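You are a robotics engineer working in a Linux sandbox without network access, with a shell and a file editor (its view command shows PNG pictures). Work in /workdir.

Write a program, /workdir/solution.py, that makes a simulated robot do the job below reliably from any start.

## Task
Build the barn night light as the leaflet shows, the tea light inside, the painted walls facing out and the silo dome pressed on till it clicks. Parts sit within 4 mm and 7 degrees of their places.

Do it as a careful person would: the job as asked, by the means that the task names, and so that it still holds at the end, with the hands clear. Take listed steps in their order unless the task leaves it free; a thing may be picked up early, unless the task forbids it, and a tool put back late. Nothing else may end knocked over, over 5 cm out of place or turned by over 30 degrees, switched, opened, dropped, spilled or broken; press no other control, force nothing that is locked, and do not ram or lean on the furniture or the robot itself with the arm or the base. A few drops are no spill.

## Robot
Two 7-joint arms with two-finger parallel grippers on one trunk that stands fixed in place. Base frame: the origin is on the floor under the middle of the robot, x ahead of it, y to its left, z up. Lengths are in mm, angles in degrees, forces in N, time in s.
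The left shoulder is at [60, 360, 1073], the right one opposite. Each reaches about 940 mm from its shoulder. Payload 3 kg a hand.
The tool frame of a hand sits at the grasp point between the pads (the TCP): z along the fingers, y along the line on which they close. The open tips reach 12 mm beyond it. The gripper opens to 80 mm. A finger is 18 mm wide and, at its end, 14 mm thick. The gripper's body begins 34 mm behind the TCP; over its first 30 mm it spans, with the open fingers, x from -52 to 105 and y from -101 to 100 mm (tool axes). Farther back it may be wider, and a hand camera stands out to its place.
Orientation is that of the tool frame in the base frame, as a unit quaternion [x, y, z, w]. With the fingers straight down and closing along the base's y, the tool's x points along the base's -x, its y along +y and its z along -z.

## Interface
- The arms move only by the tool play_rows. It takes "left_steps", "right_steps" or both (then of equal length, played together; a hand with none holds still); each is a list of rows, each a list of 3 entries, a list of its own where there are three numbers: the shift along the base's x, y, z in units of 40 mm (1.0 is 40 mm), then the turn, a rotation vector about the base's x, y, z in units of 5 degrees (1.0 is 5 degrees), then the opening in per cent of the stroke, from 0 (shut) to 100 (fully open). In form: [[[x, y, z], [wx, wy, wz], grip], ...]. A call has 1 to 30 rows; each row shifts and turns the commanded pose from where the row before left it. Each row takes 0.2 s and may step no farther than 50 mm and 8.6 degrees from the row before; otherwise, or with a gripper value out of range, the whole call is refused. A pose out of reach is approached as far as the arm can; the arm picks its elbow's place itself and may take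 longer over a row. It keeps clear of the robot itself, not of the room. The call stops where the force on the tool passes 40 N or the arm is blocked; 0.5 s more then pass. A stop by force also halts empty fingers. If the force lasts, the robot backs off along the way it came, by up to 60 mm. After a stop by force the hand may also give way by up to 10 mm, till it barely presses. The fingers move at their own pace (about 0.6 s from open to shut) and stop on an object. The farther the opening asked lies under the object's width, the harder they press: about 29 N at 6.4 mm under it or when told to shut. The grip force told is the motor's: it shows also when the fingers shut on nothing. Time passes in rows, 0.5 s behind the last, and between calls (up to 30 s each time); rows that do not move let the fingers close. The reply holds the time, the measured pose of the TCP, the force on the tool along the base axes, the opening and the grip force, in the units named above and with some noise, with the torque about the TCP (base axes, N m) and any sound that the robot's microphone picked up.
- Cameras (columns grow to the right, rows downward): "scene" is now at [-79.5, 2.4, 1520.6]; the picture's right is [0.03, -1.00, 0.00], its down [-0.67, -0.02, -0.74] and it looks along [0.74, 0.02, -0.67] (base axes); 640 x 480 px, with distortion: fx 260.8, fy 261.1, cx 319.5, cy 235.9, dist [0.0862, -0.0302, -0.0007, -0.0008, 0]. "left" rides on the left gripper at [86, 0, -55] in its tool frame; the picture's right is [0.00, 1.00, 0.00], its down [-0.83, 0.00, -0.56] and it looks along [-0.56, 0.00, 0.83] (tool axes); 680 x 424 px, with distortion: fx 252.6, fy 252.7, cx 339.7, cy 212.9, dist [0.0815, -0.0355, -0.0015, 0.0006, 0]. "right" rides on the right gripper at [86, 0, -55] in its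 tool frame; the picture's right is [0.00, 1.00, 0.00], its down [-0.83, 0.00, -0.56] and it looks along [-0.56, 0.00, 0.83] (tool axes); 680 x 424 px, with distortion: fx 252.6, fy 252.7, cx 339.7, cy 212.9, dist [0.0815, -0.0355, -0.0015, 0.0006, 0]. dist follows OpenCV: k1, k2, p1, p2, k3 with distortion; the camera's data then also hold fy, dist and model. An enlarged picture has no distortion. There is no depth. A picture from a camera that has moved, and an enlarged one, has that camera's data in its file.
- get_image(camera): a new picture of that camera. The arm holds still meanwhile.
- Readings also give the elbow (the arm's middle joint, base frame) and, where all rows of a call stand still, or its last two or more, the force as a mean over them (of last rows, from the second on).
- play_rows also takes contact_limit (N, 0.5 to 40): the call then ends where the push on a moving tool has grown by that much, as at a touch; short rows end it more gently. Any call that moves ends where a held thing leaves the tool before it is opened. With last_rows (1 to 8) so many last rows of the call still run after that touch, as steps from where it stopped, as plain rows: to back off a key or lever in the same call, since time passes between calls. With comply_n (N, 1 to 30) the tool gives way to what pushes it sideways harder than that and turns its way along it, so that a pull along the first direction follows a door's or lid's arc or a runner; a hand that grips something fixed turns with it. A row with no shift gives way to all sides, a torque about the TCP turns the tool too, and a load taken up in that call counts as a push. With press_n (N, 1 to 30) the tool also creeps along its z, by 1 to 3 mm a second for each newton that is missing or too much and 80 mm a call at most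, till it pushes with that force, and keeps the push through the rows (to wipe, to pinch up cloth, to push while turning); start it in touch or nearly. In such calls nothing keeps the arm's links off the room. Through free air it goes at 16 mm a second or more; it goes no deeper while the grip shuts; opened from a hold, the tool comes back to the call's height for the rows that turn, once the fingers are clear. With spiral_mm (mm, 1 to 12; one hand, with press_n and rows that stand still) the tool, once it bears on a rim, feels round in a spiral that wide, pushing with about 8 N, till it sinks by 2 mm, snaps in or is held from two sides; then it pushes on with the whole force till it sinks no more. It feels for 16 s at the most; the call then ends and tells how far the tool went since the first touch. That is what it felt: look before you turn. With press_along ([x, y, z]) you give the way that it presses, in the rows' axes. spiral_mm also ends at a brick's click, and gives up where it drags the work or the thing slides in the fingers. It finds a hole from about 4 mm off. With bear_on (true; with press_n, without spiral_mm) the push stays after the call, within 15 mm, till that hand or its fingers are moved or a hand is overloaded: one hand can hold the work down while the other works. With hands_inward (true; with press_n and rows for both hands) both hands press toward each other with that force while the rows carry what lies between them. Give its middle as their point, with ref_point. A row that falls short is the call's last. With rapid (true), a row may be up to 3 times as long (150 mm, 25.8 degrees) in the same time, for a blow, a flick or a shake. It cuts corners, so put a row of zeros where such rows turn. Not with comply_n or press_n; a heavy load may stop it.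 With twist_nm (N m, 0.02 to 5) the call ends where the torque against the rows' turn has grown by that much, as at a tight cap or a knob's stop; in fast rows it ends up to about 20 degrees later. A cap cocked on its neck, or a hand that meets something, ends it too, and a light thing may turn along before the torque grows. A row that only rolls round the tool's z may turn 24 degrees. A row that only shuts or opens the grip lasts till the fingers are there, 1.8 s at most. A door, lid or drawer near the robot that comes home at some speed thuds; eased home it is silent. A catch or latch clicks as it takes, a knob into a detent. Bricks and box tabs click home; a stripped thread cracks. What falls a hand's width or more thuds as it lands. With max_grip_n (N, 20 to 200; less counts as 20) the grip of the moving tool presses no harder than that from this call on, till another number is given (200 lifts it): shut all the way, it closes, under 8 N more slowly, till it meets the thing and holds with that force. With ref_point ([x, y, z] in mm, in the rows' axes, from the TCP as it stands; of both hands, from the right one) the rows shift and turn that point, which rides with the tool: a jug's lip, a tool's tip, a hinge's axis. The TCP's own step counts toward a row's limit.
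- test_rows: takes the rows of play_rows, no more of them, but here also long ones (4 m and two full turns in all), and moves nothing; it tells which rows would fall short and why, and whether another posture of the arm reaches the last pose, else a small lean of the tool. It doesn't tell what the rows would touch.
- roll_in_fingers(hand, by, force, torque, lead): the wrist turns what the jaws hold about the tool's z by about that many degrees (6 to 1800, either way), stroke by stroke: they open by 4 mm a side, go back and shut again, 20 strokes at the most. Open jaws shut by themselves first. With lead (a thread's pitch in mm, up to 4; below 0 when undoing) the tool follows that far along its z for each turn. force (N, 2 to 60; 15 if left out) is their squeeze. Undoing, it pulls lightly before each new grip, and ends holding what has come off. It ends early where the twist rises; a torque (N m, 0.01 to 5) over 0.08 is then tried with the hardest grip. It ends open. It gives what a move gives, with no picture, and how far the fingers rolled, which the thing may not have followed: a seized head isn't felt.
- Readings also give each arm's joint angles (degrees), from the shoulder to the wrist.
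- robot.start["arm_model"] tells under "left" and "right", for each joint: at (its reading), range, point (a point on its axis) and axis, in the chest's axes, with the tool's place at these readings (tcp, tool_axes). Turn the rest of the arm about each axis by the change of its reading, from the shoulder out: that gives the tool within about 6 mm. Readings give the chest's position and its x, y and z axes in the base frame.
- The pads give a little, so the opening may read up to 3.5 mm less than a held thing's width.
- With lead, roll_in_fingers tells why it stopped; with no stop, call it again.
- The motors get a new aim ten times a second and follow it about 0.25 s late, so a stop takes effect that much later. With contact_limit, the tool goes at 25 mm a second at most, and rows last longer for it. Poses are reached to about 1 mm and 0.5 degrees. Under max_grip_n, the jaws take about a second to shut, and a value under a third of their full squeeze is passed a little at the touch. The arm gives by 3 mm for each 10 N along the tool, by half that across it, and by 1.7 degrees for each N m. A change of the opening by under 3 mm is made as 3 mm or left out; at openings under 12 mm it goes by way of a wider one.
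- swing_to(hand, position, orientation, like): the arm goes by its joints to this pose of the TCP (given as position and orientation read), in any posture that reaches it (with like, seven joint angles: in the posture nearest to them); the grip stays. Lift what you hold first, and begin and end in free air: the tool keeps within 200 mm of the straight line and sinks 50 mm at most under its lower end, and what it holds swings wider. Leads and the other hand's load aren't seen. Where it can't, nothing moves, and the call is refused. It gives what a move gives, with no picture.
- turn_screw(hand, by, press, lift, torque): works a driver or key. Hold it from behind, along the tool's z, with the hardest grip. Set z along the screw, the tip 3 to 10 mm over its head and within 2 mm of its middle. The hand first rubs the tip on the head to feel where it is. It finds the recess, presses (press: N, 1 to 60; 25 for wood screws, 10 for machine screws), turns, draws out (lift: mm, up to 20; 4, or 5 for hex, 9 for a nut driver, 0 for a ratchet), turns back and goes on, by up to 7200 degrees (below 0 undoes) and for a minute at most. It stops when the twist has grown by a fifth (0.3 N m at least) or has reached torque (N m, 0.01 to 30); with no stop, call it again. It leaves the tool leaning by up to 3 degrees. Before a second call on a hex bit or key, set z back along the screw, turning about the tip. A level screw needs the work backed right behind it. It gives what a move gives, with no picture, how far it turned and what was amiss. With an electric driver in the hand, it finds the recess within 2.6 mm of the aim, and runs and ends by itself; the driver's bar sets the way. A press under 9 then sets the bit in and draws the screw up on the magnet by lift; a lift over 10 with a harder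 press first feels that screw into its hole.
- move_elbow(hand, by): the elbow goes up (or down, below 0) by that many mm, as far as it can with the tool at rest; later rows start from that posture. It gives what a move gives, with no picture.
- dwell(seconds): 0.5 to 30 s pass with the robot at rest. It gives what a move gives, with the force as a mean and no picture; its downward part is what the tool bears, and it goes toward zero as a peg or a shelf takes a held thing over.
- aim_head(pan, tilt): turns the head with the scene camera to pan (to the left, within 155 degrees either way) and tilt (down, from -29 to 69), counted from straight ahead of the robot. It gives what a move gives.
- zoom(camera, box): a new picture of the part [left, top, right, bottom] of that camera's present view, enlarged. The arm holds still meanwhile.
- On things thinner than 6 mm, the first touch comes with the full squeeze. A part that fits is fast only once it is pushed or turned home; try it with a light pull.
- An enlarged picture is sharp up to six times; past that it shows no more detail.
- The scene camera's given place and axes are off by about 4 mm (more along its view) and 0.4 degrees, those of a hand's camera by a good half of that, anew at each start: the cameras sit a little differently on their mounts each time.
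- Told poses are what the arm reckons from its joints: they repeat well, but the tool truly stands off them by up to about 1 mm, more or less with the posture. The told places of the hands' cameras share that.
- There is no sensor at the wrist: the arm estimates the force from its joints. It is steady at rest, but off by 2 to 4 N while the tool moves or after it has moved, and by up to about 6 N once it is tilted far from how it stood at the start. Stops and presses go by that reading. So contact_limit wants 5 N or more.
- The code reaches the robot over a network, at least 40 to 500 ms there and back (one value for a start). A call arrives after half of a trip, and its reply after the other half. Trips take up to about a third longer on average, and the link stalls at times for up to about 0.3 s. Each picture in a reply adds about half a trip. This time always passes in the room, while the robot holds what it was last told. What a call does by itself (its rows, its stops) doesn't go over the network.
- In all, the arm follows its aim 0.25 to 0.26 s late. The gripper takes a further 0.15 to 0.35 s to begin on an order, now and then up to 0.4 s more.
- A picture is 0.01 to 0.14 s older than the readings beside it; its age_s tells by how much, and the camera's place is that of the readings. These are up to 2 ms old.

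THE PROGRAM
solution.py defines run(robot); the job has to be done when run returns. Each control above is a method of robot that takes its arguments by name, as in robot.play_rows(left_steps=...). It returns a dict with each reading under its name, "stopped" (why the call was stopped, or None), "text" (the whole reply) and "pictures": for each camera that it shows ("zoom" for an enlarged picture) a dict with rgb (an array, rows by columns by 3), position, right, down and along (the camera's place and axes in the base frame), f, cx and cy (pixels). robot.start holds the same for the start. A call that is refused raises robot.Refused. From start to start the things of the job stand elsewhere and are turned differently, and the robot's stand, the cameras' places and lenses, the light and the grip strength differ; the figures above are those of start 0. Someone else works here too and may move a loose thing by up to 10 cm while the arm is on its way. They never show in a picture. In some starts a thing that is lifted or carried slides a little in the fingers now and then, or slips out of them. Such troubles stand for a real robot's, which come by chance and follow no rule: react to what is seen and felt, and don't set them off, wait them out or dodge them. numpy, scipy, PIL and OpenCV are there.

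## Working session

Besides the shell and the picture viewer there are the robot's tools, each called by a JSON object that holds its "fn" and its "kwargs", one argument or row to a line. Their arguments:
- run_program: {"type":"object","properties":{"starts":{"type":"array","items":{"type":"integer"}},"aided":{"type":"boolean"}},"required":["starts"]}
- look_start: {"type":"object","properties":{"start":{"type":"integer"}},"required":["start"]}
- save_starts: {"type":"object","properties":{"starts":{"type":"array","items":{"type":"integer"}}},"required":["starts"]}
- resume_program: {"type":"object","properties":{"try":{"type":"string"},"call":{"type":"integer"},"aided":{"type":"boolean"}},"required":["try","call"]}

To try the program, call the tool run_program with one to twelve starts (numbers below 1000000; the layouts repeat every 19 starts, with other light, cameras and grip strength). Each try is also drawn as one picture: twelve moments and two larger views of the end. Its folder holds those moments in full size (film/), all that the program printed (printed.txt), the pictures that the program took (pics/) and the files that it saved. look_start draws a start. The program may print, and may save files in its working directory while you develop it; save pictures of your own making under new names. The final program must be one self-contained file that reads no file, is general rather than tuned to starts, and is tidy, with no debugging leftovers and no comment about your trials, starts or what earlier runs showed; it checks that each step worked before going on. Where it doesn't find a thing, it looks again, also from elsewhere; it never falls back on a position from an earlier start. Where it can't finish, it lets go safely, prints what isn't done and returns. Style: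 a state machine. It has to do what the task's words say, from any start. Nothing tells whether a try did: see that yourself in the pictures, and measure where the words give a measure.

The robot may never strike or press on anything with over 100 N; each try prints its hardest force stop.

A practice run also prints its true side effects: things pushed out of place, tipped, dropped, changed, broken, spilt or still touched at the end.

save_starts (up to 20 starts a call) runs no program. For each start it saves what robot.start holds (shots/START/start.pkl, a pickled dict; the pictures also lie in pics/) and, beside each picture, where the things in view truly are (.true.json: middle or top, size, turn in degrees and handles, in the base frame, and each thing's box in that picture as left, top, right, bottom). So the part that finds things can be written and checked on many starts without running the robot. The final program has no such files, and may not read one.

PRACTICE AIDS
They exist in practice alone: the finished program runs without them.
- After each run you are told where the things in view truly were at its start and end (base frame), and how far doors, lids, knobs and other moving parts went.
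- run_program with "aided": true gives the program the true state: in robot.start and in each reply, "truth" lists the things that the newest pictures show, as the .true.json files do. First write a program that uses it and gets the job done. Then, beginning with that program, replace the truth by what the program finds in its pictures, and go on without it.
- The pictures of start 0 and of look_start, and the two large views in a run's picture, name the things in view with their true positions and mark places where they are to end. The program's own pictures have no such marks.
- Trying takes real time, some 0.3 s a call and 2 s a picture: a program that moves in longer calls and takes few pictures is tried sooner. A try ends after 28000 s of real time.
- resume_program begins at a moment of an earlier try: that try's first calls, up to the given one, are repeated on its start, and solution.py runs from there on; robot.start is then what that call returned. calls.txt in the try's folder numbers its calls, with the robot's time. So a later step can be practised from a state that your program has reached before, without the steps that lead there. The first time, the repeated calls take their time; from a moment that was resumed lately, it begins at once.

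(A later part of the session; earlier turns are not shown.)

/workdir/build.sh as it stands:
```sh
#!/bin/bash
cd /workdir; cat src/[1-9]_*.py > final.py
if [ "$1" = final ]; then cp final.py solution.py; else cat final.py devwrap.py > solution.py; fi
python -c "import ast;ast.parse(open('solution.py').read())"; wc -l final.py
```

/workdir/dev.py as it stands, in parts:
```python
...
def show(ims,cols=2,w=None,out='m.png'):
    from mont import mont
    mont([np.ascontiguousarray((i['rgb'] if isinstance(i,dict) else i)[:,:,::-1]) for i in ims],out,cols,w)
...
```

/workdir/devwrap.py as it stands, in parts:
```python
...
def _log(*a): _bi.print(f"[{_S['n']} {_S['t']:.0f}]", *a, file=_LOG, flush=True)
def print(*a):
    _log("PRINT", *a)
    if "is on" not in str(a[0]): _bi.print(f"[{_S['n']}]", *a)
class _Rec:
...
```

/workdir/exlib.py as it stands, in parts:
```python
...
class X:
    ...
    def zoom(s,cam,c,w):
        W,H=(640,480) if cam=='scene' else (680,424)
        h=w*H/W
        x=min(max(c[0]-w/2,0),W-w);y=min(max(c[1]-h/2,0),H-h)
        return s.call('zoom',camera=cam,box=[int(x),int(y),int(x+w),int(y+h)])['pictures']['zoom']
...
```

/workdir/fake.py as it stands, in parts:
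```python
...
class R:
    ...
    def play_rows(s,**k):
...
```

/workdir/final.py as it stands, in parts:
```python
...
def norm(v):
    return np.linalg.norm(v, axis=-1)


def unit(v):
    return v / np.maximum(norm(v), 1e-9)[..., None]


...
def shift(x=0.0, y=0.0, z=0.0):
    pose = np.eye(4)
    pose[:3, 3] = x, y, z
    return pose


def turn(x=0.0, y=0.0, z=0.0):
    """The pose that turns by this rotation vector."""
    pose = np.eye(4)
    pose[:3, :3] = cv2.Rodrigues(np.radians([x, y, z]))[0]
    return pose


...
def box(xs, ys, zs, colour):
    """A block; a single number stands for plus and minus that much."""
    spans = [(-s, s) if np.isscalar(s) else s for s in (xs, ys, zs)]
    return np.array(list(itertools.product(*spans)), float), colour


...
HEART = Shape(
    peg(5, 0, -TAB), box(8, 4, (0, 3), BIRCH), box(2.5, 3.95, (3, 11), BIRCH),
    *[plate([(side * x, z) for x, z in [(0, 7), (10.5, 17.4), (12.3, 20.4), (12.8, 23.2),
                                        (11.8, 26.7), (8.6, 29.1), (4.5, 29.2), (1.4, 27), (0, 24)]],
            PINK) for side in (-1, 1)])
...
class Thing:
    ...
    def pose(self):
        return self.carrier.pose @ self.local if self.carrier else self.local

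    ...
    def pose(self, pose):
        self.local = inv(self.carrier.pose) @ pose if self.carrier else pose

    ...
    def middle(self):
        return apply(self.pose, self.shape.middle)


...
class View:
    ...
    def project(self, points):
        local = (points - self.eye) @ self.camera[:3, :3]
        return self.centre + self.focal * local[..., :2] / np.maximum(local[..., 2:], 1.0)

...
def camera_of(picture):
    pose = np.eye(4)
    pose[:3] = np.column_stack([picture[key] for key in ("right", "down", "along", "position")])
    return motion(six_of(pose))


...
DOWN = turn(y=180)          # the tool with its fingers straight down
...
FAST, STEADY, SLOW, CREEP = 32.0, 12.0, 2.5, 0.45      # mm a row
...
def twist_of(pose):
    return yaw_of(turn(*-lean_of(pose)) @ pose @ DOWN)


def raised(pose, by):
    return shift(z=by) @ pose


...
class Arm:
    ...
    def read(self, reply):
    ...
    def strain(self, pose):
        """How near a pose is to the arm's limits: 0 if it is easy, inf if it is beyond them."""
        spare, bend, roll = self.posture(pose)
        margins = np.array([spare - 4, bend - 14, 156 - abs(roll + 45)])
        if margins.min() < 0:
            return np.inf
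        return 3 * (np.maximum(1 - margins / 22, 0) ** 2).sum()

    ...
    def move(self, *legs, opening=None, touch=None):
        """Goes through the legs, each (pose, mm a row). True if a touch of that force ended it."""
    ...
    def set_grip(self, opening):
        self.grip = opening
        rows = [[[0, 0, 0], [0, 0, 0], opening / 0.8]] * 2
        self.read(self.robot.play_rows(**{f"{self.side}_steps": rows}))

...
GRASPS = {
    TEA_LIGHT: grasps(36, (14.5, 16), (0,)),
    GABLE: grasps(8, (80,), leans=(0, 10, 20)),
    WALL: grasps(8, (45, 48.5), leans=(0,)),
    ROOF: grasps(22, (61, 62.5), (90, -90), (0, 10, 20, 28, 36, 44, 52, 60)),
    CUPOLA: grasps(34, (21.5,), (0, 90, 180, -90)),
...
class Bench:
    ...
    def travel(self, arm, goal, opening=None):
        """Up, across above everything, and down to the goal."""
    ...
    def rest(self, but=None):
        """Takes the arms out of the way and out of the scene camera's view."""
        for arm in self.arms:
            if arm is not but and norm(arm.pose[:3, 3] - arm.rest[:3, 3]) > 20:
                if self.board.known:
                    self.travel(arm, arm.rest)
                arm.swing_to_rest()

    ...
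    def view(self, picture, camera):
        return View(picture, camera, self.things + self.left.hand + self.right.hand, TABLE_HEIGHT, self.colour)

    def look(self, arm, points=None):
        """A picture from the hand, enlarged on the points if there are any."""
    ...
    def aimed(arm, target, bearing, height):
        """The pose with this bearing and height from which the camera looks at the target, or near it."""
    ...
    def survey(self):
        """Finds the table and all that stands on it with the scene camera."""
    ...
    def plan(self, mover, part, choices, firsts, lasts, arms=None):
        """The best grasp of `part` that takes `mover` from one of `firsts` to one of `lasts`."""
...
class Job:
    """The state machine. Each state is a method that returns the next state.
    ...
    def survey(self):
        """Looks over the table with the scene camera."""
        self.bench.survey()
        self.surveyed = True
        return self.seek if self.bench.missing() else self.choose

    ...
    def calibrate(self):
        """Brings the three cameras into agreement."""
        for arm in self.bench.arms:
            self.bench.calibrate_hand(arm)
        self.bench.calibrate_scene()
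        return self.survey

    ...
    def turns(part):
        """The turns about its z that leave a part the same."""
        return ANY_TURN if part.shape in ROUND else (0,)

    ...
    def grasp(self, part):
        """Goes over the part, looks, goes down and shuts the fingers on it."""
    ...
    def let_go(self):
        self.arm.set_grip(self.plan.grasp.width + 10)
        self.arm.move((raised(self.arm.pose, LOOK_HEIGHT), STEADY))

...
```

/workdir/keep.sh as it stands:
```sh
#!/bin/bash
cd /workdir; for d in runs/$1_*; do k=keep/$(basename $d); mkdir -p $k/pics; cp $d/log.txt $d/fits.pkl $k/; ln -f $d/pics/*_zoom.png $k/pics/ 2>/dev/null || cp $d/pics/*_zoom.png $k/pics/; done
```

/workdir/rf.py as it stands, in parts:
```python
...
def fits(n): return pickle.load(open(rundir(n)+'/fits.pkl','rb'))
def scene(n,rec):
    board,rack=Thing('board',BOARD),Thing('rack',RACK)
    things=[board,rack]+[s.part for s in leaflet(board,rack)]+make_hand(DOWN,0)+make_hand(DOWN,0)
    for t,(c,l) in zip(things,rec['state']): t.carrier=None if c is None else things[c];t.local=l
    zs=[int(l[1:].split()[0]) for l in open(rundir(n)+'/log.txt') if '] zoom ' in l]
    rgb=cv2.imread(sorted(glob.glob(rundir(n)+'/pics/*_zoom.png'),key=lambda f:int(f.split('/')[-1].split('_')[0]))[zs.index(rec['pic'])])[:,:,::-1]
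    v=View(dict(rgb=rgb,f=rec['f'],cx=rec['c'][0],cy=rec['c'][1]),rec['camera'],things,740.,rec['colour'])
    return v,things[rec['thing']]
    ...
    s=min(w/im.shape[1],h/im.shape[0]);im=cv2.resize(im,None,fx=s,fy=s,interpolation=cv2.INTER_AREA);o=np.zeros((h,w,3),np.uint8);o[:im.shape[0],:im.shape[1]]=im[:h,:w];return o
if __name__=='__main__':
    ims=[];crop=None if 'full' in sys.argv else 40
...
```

```bash
cd /workdir && cat > drops.py <<'E'

def run(robot):
    rng = np.random.RandomState(int(abs(robot.start['left_position'][0]) * 100))
    job = Job(_Rec(robot)); b = job.bench; out = []
    b.board_haul = lambda: None
    def rec(v):
        idx = {id(t): i for i, t in enumerate(v.things)}
        return dict(pic=v.pic, camera=v.camera, f=v.focal, c=v.centre, colour=np.array(v.table_colour), thing=idx[id(part)], truth=_S['truth'], state=[(idx.get(id(t.carrier)), t.local) for t in v.things])
    job.survey(); job.calibrate(); job.survey()
    steps = [s for s in b.steps if s.part.carrier] + [s for s in b.steps if not s.part.carrier]
    par = rng.randint(2)
    for i, step in enumerate(steps):
      try:
        part = step.part; job.todo = [step]; racked = part.carrier is not None
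        job.plan_for = lambda s: b.plan(s.part, s.part, s.grasps or GRASPS[s.part.shape], *[[s.part.pose @ turn(z=a) for a in job.turns(s.part)]] * 2)
        st = job.choose
        while st != job.carry: st = st()
        arm = job.arm; w = job.plan.grasp.width
        if racked and (i + par + (i > 4)) % 2 and part.shape is not HEART:
            b.travel(arm, shift(440, 380, 950) @ turn(z=twist_of(arm.pose)) @ DOWN); arm.set_grip(w + 20); part.carrier = part.local = None
            b.missing = lambda: []
            continue
        b.missing = lambda: []
        way = (b.board.pose[:3, 3] - part.pose[:3, 3]) * (1, 1, 0)
        far = rng.rand() < 0.55
        h = 115 if far else rng.uniform(5, 115)
        d = unit(way) * rng.uniform(0, 1) ** (2 if racked else 1) * min(norm(way), 260) * far + np.r_[rng.randn(2) * 2.5, 0]
        arm.move((raised(arm.pose, h), FAST))
        if norm(d) > 25: arm.move((shift(*d - 20 * unit(d)) @ arm.pose, FAST)); d = 20 * unit(d)
        rows = [[(d / 120).tolist(), [0, 0, 0], (w + 3) / .8]] * 4
        arm.read(job.robot.play_rows(**{arm.side + '_steps': rows})); arm.grip = w + 3
        site = part.middle(); site[2] = 755; part.carrier = part.local = None; job.way_back = None
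        views = []
        for side in (-60, 50, -140):
            p = b.aimed(arm, site, turn(z=side * arm.sign) @ turn(y=12) @ DOWN, 990)
            if arm.strain(p) < 1:
                b.travel(arm, p, 80); views.append(rec(b.look(arm, site + box(85, 85, (0,), 0)[0])))
        out.append(dict(name=part.name, site=site, h=h, views=views))
        if not racked:
            b.rest(); job.robot.aim_head(pan=2, tilt=42); pic = job.robot.zoom(camera="scene", box=[160, 120, 480, 360])["pictures"]["zoom"]
            out[-1]['scene'] = rec(b.view(pic, b.scene_error @ camera_of(pic)))
      except (Trouble, robot.Refused) as e:
        _log('TROUBLE', e)
        if job.way_back: part.carrier = part.local = job.way_back = None
        try: job.let_go()
        except Exception: pass
      except Exception: _bi.print(_tb.format_exc()[-900:]); break
    _pk.dump(out, open('fits.pkl', 'wb'))
E
cat final.py devwrap.py drops.py > solution.py
```

```text
(no output)
```

{"fn": "run_program", "kwargs": {
  "starts": [20,21,22,24,25,26,30,32],
  "aided": true
}}

```text
start 20: the program ran to its end; ended at 672 s after 315 calls; force stops 1, the hardest at 50 N; side effects: barn gable on the floor; barn side on the floor; barn pine on the floor; barn flower on the floor; barn fence on the floor; picture: runs/020_start20/film.png
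truly, at the start (base frame, mm): barn base board middle [776.0, -31.0, 801.0], turned -104.0 degrees; barn gable middle [838.0, 434.0, 802.0], turned -72.0 degrees; barn gable middle [878.0, 313.0, 802.0], turned -72.0 degrees; barn side wall middle [772.0, 412.0, 780.0], turned -72.0 degrees; barn side wall middle [812.0, 290.0, 780.0], turned -72.0 degrees; plywood pine middle [694.0, 424.0, 791.0], turned -72.0 degrees; plywood pine middle [757.0, 234.0, 791.0], turned -72.0 degrees; plywood sunflower middle [715.0, 359.0, 782.0], turned -72.0 degrees; plywood sunflower middle [735.0, 299.0, 782.0], turned -72.0 degrees; picket fence middle [638.0, 386.0, 772.0], turned -72.0 degrees; picket fence middle [690.0, 231.0, 772.0], turned -72.0 degrees; battery tea light middle [592.0, -27.0, 757.0], turned -120.0 degrees; barn roof middle [863.0, -307.0, 777.0], turned -82.0 degrees; cupola middle [620.0, 73.0, 754.0], turned -114.0 degrees; heart finial middle [664.0, 308.0, 768.0], turned -72.0 degrees; silo ring middle [617.0, -265.0, 755.0], turned -97.0 degrees
truly, at the end (base frame, mm): barn base board middle [776.0, -31.0, 801.0], turned -104.0 degrees; barn gable middle [874.0, 339.0, 762.0], turned -75.0 degrees; barn gable middle [290.0, 627.0, 4.0], turned 68.0 degrees; barn side wall middle [473.0, 390.0, 4.0], turned -75.0 degrees; barn side wall middle [799.0, 310.0, 780.0], turned -75.0 degrees; plywood pine middle [689.0, 450.0, 791.0], turned -75.0 degrees; plywood pine middle [360.0, 360.0, 4.0], turned -81.0 degrees; plywood sunflower middle [238.0, 676.0, 8.0], turned 1.0 degrees; plywood sunflower middle [726.0, 310.0, 791.0], turned -75.0 degrees; picket fence middle [805.0, 178.0, 744.0], turned -69.0 degrees; picket fence middle [143.0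, 363.0, 4.0], turned 76.0 degrees; battery tea light middle [742.0, -28.0, 779.0], turned -120.0 degrees; barn roof middle [810.0, -379.0, 777.0], turned -82.0 degrees; cupola middle [619.0, 76.0, 754.0], turned -114.0 degrees; heart finial middle [652.0, 336.0, 768.0], turned -76.0 degrees; silo ring middle [596.0, -261.0, 755.0], turned -90.0 degrees
Traceback (most recent call last):
  File "solution.py", line 1601, in run
    while st != job.carry: st = st()
                                ~~^^
  File "solution.py", line 1573, in g
    r = f(self)
  File "solution.py", line 1262, in choose
    self.plan = self.plan_for(self.step)
                ~~~~~~~~~~~~~^^^^^^^^^^^
  File "solution.py", line 1599, in <lambda>
    job.plan_for = lambda s: b.plan(s.part, s.part, s.grasps or GRASPS[s.part.shape], *[[s.part.pose @ turn(z=a) for a in job.turns(s.part)]] * 2)
                                                                                         ~~~~~~~~~~~~^~~~~~~~~~~
ValueError: matmul: Input operand 0 does not have enough dimensions (has 0, gufunc core with signature (n?,k),(k,m?)->(n?,m?) requires 1)

start 21: the program ran to its end; ended at 771 s after 381 calls; force stops 0; side effects: barn gable on the floor; barn flower on the floor; barn fence on the floor; picture: runs/020_start21/film.png
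truly, at the start (base frame, mm): barn base board middle [764.0, -34.0, 801.0], turned -89.0 degrees; barn gable middle [816.0, 376.0, 802.0], turned -96.0 degrees; barn gable middle [803.0, 248.0, 802.0], turned -96.0 degrees; barn side wall middle [746.0, 382.0, 780.0], turned -96.0 degrees; barn side wall middle [734.0, 255.0, 780.0], turned -96.0 degrees; plywood pine middle [680.0, 425.0, 791.0], turned -96.0 degrees; plywood pine middle [661.0, 226.0, 791.0], turned -96.0 degrees; plywood sunflower middle [673.0, 357.0, 782.0], turned -96.0 degrees; plywood sunflower middle [667.0, 294.0, 782.0], turned -96.0 degrees; picket fence middle [614.0, 413.0, 772.0], turned -96.0 degrees; picket fence middle [598.0, 250.0, 772.0], turned -96.0 degrees; battery tea light middle [607.0, -44.0, 757.0], turned -66.0 degrees; barn roof middle [891.0, -310.0, 777.0], turned -77.0 degrees; cupola middle [632.0, 152.0, 754.0], turned -120.0 degrees; heart finial middle [606.0, 332.0, 768.0], turned -96.0 degrees; silo ring middle [603.0, -171.0, 755.0], turned -66.0 degrees
truly, at the end (base frame, mm): barn base board middle [764.0, -34.0, 801.0], turned -89.0 degrees; barn gable middle [808.0, 395.0, 802.0], turned -97.0 degrees; barn gable middle [518.0, 448.0, 4.0], turned -4.0 degrees; barn side wall middle [739.0, 403.0, 780.0], turned -97.0 degrees; barn side wall middle [723.0, 277.0, 780.0], turned -97.0 degrees; plywood pine middle [639.0, 473.0, 762.0], turned -127.0 degrees; plywood pine middle [650.0, 249.0, 791.0], turned -97.0 degrees; plywood sunflower middle [326.0, 165.0, 4.0], turned 162.0 degrees; plywood sunflower middle [674.0, 301.0, 771.0], turned -97.0 degrees; picket fence middle [588.0, 596.0, 744.0], turned 56.0 degrees; picket fence middle [28.0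, 676.0, 4.0], turned -133.0 degrees; battery tea light middle [707.0, -39.0, 779.0], turned -66.0 degrees; barn roof middle [878.0, -303.0, 777.0], turned -75.0 degrees; cupola middle [631.0, 152.0, 754.0], turned -120.0 degrees; heart finial middle [597.0, 356.0, 768.0], turned -97.0 degrees; silo ring middle [606.0, -171.0, 755.0], turned -66.0 degrees

start 22: the program ran to its end; ended at 722 s after 400 calls; force stops 0; side effects: barn gable on the floor; barn side on the floor; barn pine on the floor; barn flower on the floor; barn fence on the floor; picture: runs/020_start22/film.png
truly, at the start (base frame, mm): barn base board middle [775.0, 23.0, 801.0], turned -97.0 degrees; barn gable middle [859.0, 478.0, 802.0], turned -66.0 degrees; barn gable middle [911.0, 361.0, 802.0], turned -66.0 degrees; barn side wall middle [795.0, 450.0, 780.0], turned -66.0 degrees; barn side wall middle [847.0, 333.0, 780.0], turned -66.0 degrees; plywood pine middle [717.0, 454.0, 791.0], turned -66.0 degrees; plywood pine middle [798.0, 272.0, 791.0], turned -66.0 degrees; plywood sunflower middle [744.0, 392.0, 782.0], turned -66.0 degrees; plywood sunflower middle [770.0, 334.0, 782.0], turned -66.0 degrees; picket fence middle [665.0, 412.0, 772.0], turned -66.0 degrees; picket fence middle [731.0, 262.0, 772.0], turned -66.0 degrees; battery tea light middle [624.0, -102.0, 757.0], turned -78.0 degrees; barn roof middle [845.0, -256.0, 777.0], turned -64.0 degrees; cupola middle [629.0, 34.0, 754.0], turned -81.0 degrees; heart finial middle [698.0, 337.0, 768.0], turned -66.0 degrees; silo ring middle [605.0, -207.0, 755.0], turned -53.0 degrees
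truly, at the end (base frame, mm): barn base board middle [775.0, 23.0, 801.0], turned -97.0 degrees; barn gable middle [408.0, 254.0, 4.0], turned 41.0 degrees; barn gable middle [822.0, 230.0, 793.0], turned -78.0 degrees; barn side wall middle [828.0, 449.0, 762.0], turned -68.0 degrees; barn side wall middle [923.0, -781.0, 4.0], turned -69.0 degrees; plywood pine middle [375.0, 351.0, 4.0], turned -105.0 degrees; plywood pine middle [787.0, 296.0, 791.0], turned -68.0 degrees; plywood sunflower middle [738.0, 418.0, 782.0], turned -67.0 degrees; plywood sunflower middle [287.0, 653.0, 4.0], turned 124.0 degrees; picket fence middle [477.0, 397.0, 4.0], turned -68.0 degrees; picket fence middle [784.0, 236.0, 744.0], turned -146.0 degrees; battery tea light middle [633.0, -36.0, 757.0], turned -66.0 degrees; barn roof middle [844.0, -256.0, 777.0], turned -64.0 degrees; cupola middle [629.0, 34.0, 754.0], turned -81.0 degrees; heart finial middle [689.0, 364.0, 768.0], turned -68.0 degrees; silo ring middle [601.0, -206.0, 755.0], turned -59.0 degrees

start 24: the program ran to its end; ended at 574 s after 288 calls; force stops 0; side effects: barn gable on the floor; barn pine on the floor; barn flower on the floor; barn fence on the floor; barn fence on the floor; picture: runs/020_start24/film.png
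truly, at the start (base frame, mm): barn base board middle [844.0, 81.0, 801.0], turned -106.0 degrees; barn gable middle [809.0, 471.0, 802.0], turned -88.0 degrees; barn gable middle [813.0, 343.0, 802.0], turned -88.0 degrees; barn side wall middle [739.0, 469.0, 780.0], turned -88.0 degrees; barn side wall middle [743.0, 341.0, 780.0], turned -88.0 degrees; plywood pine middle [668.0, 502.0, 791.0], turned -88.0 degrees; plywood pine middle [674.0, 302.0, 791.0], turned -88.0 degrees; plywood sunflower middle [670.0, 434.0, 782.0], turned -88.0 degrees; plywood sunflower middle [672.0, 370.0, 782.0], turned -88.0 degrees; picket fence middle [604.0, 482.0, 772.0], turned -88.0 degrees; picket fence middle [609.0, 318.0, 772.0], turned -88.0 degrees; battery tea light middle [621.0, -29.0, 757.0], turned -118.0 degrees; barn roof middle [896.0, -213.0, 777.0], turned -95.0 degrees; cupola middle [634.0, 151.0, 754.0], turned -102.0 degrees; heart finial middle [606.0, 400.0, 768.0], turned -88.0 degrees; silo ring middle [623.0, -147.0, 755.0], turned -108.0 degrees
truly, at the end (base frame, mm): barn base board middle [844.0, 81.0, 801.0], turned -106.0 degrees; barn gable middle [439.0, 460.0, 48.0], turned 97.0 degrees; barn gable middle [800.0, 359.0, 802.0], turned -90.0 degrees; barn side wall middle [730.0, 488.0, 786.0], turned -90.0 degrees; barn side wall middle [731.0, 359.0, 780.0], turned -89.0 degrees; plywood pine middle [366.0, 355.0, 4.0], turned -152.0 degrees; plywood pine middle [660.0, 323.0, 791.0], turned -90.0 degrees; plywood sunflower middle [685.0, 475.0, 762.0], turned 1.0 degrees; plywood sunflower middle [474.0, 372.0, 4.0], turned -71.0 degrees; picket fence middle [724.0, 464.0, 4.0], turned -25.0 degrees; picket fence middle [-455.0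, 620.0, 4.0], turned 82.0 degrees; battery tea light middle [685.0, 4.0, 757.0], turned -117.0 degrees; barn roof middle [815.0, -173.0, 777.0], turned -101.0 degrees; cupola middle [640.0, 137.0, 756.0], turned -132.0 degrees; heart finial middle [612.0, 399.0, 762.0], turned -37.0 degrees; silo ring middle [623.0, -147.0, 755.0], turned -108.0 degrees
Traceback (most recent call last):
  File "solution.py", line 1601, in run
    while st != job.carry: st = st()
                                ~~^^
  File "solution.py", line 1573, in g
    r = f(self)
  File "solution.py", line 1262, in choose
    self.plan = self.plan_for(self.step)
                ~~~~~~~~~~~~~^^^^^^^^^^^
  File "solution.py", line 1599, in <lambda>
    job.plan_for = lambda s: b.plan(s.part, s.part, s.grasps or GRASPS[s.part.shape], *[[s.part.pose @ turn(z=a) for a in job.turns(s.part)]] * 2)
                                                                                         ~~~~~~~~~~~~^~~~~~~~~~~
ValueError: matmul: Input operand 0 does not have enough dimensions (has 0, gufunc core with signature (n?,k),(k,m?)->(n?,m?) requires 1)

start 25: the program ran to its end; ended at 701 s after 365 calls; force stops 0; side effects: barn gable on the floor; barn pine on the floor; barn flower on the floor; barn fence on the floor; picture: runs/020_start25/film.png
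truly, at the start (base frame, mm): barn base board middle [809.0, 30.0, 801.0], turned -82.0 degrees; barn gable middle [835.0, 426.0, 802.0], turned -89.0 degrees; barn gable middle [837.0, 298.0, 802.0], turned -89.0 degrees; barn side wall middle [765.0, 424.0, 780.0], turned -89.0 degrees; barn side wall middle [767.0, 296.0, 780.0], turned -89.0 degrees; plywood pine middle [694.0, 459.0, 791.0], turned -89.0 degrees; plywood pine middle [698.0, 259.0, 791.0], turned -89.0 degrees; plywood sunflower middle [695.0, 391.0, 782.0], turned -89.0 degrees; plywood sunflower middle [697.0, 327.0, 782.0], turned -89.0 degrees; picket fence middle [629.0, 439.0, 772.0], turned -89.0 degrees; picket fence middle [633.0, 275.0, 772.0], turned -89.0 degrees; battery tea light middle [645.0, -112.0, 757.0], turned -95.0 degrees; barn roof middle [865.0, -289.0, 777.0], turned -94.0 degrees; cupola middle [650.0, 107.0, 754.0], turned -69.0 degrees; heart finial middle [631.0, 357.0, 768.0], turned -89.0 degrees; silo ring middle [602.0, -189.0, 755.0], turned -123.0 degrees
truly, at the end (base frame, mm): barn base board middle [809.0, 30.0, 801.0], turned -82.0 degrees; barn gable middle [797.0, 440.0, 789.0], turned -91.0 degrees; barn gable middle [386.0, 373.0, 4.0], turned -90.0 degrees; barn side wall middle [755.0, 443.0, 781.0], turned -91.0 degrees; barn side wall middle [724.0, 293.0, 762.0], turned -82.0 degrees; plywood pine middle [734.0, 501.0, 762.0], turned -70.0 degrees; plywood pine middle [470.0, 582.0, 4.0], turned 122.0 degrees; plywood sunflower middle [467.0, 315.0, 4.0], turned -174.0 degrees; plywood sunflower middle [683.0, 349.0, 783.0], turned -91.0 degrees; picket fence middle [714.0, 572.0, 744.0], turned 51.0 degrees; picket fence middle [326.0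, 621.0, 4.0], turned -164.0 degrees; battery tea light middle [645.0, -111.0, 757.0], turned -95.0 degrees; barn roof middle [865.0, -288.0, 777.0], turned -94.0 degrees; cupola middle [650.0, 107.0, 754.0], turned -69.0 degrees; heart finial middle [622.0, 382.0, 768.0], turned -91.0 degrees; silo ring middle [603.0, -189.0, 755.0], turned -123.0 degrees

start 26: the program ran to its end; ended at 735 s after 384 calls; force stops 0; side effects: barn gable on the floor; barn side on the floor; barn pine on the floor; barn flower on the floor; barn fence on the floor; picture: runs/020_start26/film.png
truly, at the start (base frame, mm): barn base board middle [811.0, -53.0, 801.0], turned -99.0 degrees; barn gable middle [848.0, 334.0, 802.0], turned -99.0 degrees; barn gable middle [828.0, 208.0, 802.0], turned -99.0 degrees; barn side wall middle [779.0, 345.0, 780.0], turned -99.0 degrees; barn side wall middle [758.0, 219.0, 780.0], turned -99.0 degrees; plywood pine middle [716.0, 392.0, 791.0], turned -99.0 degrees; plywood pine middle [684.0, 195.0, 791.0], turned -99.0 degrees; plywood sunflower middle [705.0, 325.0, 782.0], turned -99.0 degrees; plywood sunflower middle [694.0, 262.0, 782.0], turned -99.0 degrees; picket fence middle [649.0, 385.0, 772.0], turned -99.0 degrees; picket fence middle [622.0, 223.0, 772.0], turned -99.0 degrees; battery tea light middle [655.0, -92.0, 757.0], turned -64.0 degrees; barn roof middle [822.0, -310.0, 777.0], turned -101.0 degrees; cupola middle [687.0, 123.0, 754.0], turned -95.0 degrees; heart finial middle [635.0, 304.0, 768.0], turned -99.0 degrees; silo ring middle [627.0, -263.0, 755.0], turned -111.0 degrees
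truly, at the end (base frame, mm): barn base board middle [811.0, -53.0, 801.0], turned -99.0 degrees; barn gable middle [909.0, 278.0, 744.0], turned -99.0 degrees; barn gable middle [528.0, 349.0, 4.0], turned -91.0 degrees; barn side wall middle [489.0, 364.0, 12.0], turned -107.0 degrees; barn side wall middle [748.0, 239.0, 786.0], turned -100.0 degrees; plywood pine middle [708.0, 413.0, 791.0], turned -101.0 degrees; plywood pine middle [312.0, 415.0, 4.0], turned -94.0 degrees; plywood sunflower middle [362.0, 362.0, 4.0], turned 53.0 degrees; plywood sunflower middle [709.0, 253.0, 762.0], turned -168.0 degrees; picket fence middle [638.0, 402.0, 762.0], turned -103.0 degrees; picket fence middle [445.0, 378.0, 13.0], turned -96.0 degrees; battery tea light middle [748.0, -63.0, 779.0], turned -64.0 degrees; barn roof middle [824.0, -316.0, 777.0], turned -101.0 degrees; cupola middle [651.0, 25.0, 754.0], turned 116.0 degrees; heart finial middle [642.0, 325.0, 762.0], turned -113.0 degrees; silo ring middle [808.0, -116.0, 777.0], turned -97.0 degrees

start 30: the program ran to its end; ended at 866 s after 398 calls; force stops 0; side effects: barn gable on the floor; barn side on the floor; barn pine on the floor; barn flower on the floor; barn fence on the floor; picture: runs/020_start30/film.png
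truly, at the start (base frame, mm): barn base board middle [783.0, 52.0, 801.0], turned -78.0 degrees; barn gable middle [818.0, 432.0, 802.0], turned -101.0 degrees; barn gable middle [794.0, 307.0, 802.0], turned -101.0 degrees; barn side wall middle [750.0, 446.0, 780.0], turned -101.0 degrees; barn side wall middle [725.0, 320.0, 780.0], turned -101.0 degrees; plywood pine middle [688.0, 495.0, 791.0], turned -101.0 degrees; plywood pine middle [649.0, 298.0, 791.0], turned -101.0 degrees; plywood sunflower middle [675.0, 428.0, 782.0], turned -101.0 degrees; plywood sunflower middle [663.0, 365.0, 782.0], turned -101.0 degrees; picket fence middle [621.0, 489.0, 772.0], turned -101.0 degrees; picket fence middle [589.0, 329.0, 772.0], turned -101.0 degrees; battery tea light middle [611.0, 11.0, 757.0], turned -97.0 degrees; barn roof middle [926.0, -205.0, 777.0], turned -100.0 degrees; cupola middle [592.0, 86.0, 754.0], turned -90.0 degrees; heart finial middle [605.0, 409.0, 768.0], turned -101.0 degrees; silo ring middle [593.0, -165.0, 755.0], turned -122.0 degrees
truly, at the end (base frame, mm): barn base board middle [783.0, 52.0, 801.0], turned -78.0 degrees; barn gable middle [576.0, 750.0, 4.0], turned -105.0 degrees; barn gable middle [789.0, 352.0, 807.0], turned -102.0 degrees; barn side wall middle [743.0, 466.0, 780.0], turned -102.0 degrees; barn side wall middle [414.0, 386.0, 9.0], turned -89.0 degrees; plywood pine middle [354.0, 394.0, 4.0], turned -97.0 degrees; plywood pine middle [567.0, 288.0, 744.0], turned -126.0 degrees; plywood sunflower middle [667.0, 449.0, 782.0], turned -103.0 degrees; plywood sunflower middle [529.0, 362.0, 4.0], turned -102.0 degrees; picket fence middle [470.0, 345.0, 4.0], turned -151.0 degrees; picket fence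 middle [592.0, 330.0, 781.0], turned -103.0 degrees; battery tea light middle [610.0, 11.0, 757.0], turned -97.0 degrees; barn roof middle [927.0, -206.0, 777.0], turned -100.0 degrees; cupola middle [634.0, 80.0, 754.0], turned -90.0 degrees; heart finial middle [666.0, 232.0, 744.0], turned -24.0 degrees; silo ring middle [600.0, -167.0, 755.0], turned -134.0 degrees

start 32: the program ran to its end; ended at 903 s after 384 calls; force stops 0; side effects: barn gable on the floor; barn pine on the floor; barn fence on the floor; picture: runs/020_start32/film.png
truly, at the start (base frame, mm): barn base board middle [766.0, 22.0, 801.0], turned -83.0 degrees; barn gable middle [810.0, 443.0, 802.0], turned -84.0 degrees; barn gable middle [823.0, 316.0, 802.0], turned -84.0 degrees; barn side wall middle [740.0, 436.0, 780.0], turned -84.0 degrees; barn side wall middle [754.0, 309.0, 780.0], turned -84.0 degrees; plywood pine middle [667.0, 464.0, 791.0], turned -84.0 degrees; plywood pine middle [688.0, 265.0, 791.0], turned -84.0 degrees; plywood sunflower middle [674.0, 397.0, 782.0], turned -84.0 degrees; plywood sunflower middle [681.0, 333.0, 782.0], turned -84.0 degrees; picket fence middle [604.0, 440.0, 772.0], turned -84.0 degrees; picket fence middle [621.0, 276.0, 772.0], turned -84.0 degrees; battery tea light middle [616.0, -67.0, 757.0], turned -101.0 degrees; barn roof middle [838.0, -240.0, 777.0], turned -107.0 degrees; cupola middle [589.0, 122.0, 754.0], turned -116.0 degrees; heart finial middle [613.0, 358.0, 768.0], turned -84.0 degrees; silo ring middle [581.0, -178.0, 755.0], turned -64.0 degrees
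truly, at the end (base frame, mm): barn base board middle [766.0, 22.0, 801.0], turned -83.0 degrees; barn gable middle [497.0, 384.0, 4.0], turned -86.0 degrees; barn gable middle [774.0, 328.0, 789.0], turned -86.0 degrees; barn side wall middle [735.0, 454.0, 780.0], turned -86.0 degrees; barn side wall middle [739.0, 326.0, 781.0], turned -86.0 degrees; plywood pine middle [200.0, 369.0, 4.0], turned 107.0 degrees; plywood pine middle [682.0, 212.0, 744.0], turned 37.0 degrees; plywood sunflower middle [687.0, 340.0, 791.0], turned -87.0 degrees; plywood sunflower middle [671.0, 354.0, 782.0], turned -86.0 degrees; picket fence middle [273.0, 392.0, 4.0], turned -60.0 degrees; picket fence middle [616.0, 287.0, 781.0], turned -87.0 degrees; battery tea light middle [615.0, -69.0, 757.0], turned -101.0 degrees; barn roof middle [784.0, -201.0, 788.0], turned -129.0 degrees; cupola middle [819.0, 5.0, 778.0], turned -106.0 degrees; heart finial middle [635.0, 318.0, 768.0], turned -61.0 degrees; silo ring middle [629.0, -122.0, 755.0], turned -68.0 degrees
```

```bash
cd /workdir && ./build.sh && ./keep.sh 020 && cat > dd.py <<'E'
from rf import *
def samples():
    out=[]
    for d in sorted(glob.glob('/workdir/keep/020_*')):
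        n='20_'+d.split('start')[1]
        for s in fits(n): s['run']=n;out.append(s)
    return out
def views(s):
    """views sharing one set of things, each with its own hands"""
    V=[];things=None
    for r in s['views']:
        v,t=scene(s['run'],r)
        things=things or v.things[:-6];v.things=things+v.things[-6:];V.append(v)
    return V,things[s['views'][0]['thing']]
def truth(s,V,part):
    c=[q for r in s['views'] for q in r['truth'] if part.name.split()[-1] in q['name'] and q['centre'][2]>700 and all(norm(t.middle()-q['centre'])>5 for t in V[0].things if t.known)]
    c=[q for q in c if norm((s['site']-q['centre'])[:2])<(60 if 'ring' in part.name else 260)]
    return min(c,key=lambda q:norm(s['site']-q['centre'])) if c else None
if __name__=='__main__':
    S=samples();ims=[];ims2=[]
    for i,s in enumerate(S):
        V,part=views(s);q=truth(s,V,part);c=np.array(q['centre']) if q else s['site']
        v=min(V,key=lambda v:norm((v.project(c)-v.size/2)/v.size));p=v.project(c);k=170/(150*v.focal/norm(c-v.eye))
        im=cv2.warpAffine(v.rgb.astype(np.uint8),np.array([[k,0,85-k*p[0]],[0,k,85-k*p[1]]]),(170,170))
        cv2.putText(im,f"{i} {part.name.split()[-1][:4]} "+(f"t{q['tilt']} d{norm((s['site']-c)[:2]):.0f}" if q else '?'),(2,12),0,.42,(0,255,0),1,cv2.LINE_AA)
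        (ims2 if part.shape in rf.ROUND+(rf.ROOF,rf.CUPOLA) else ims).append(im)
    show(ims,8,out='m1.png');show(ims2,9,out='m2.png');print(len(ims),len(ims2),V[0].size,V[0].focal)
E
sed -i '1i import rf' dd.py; OMP_NUM_THREADS=1 python dd.py
```

```text
1501 final.py
46 48 [680 423] 491.2
```

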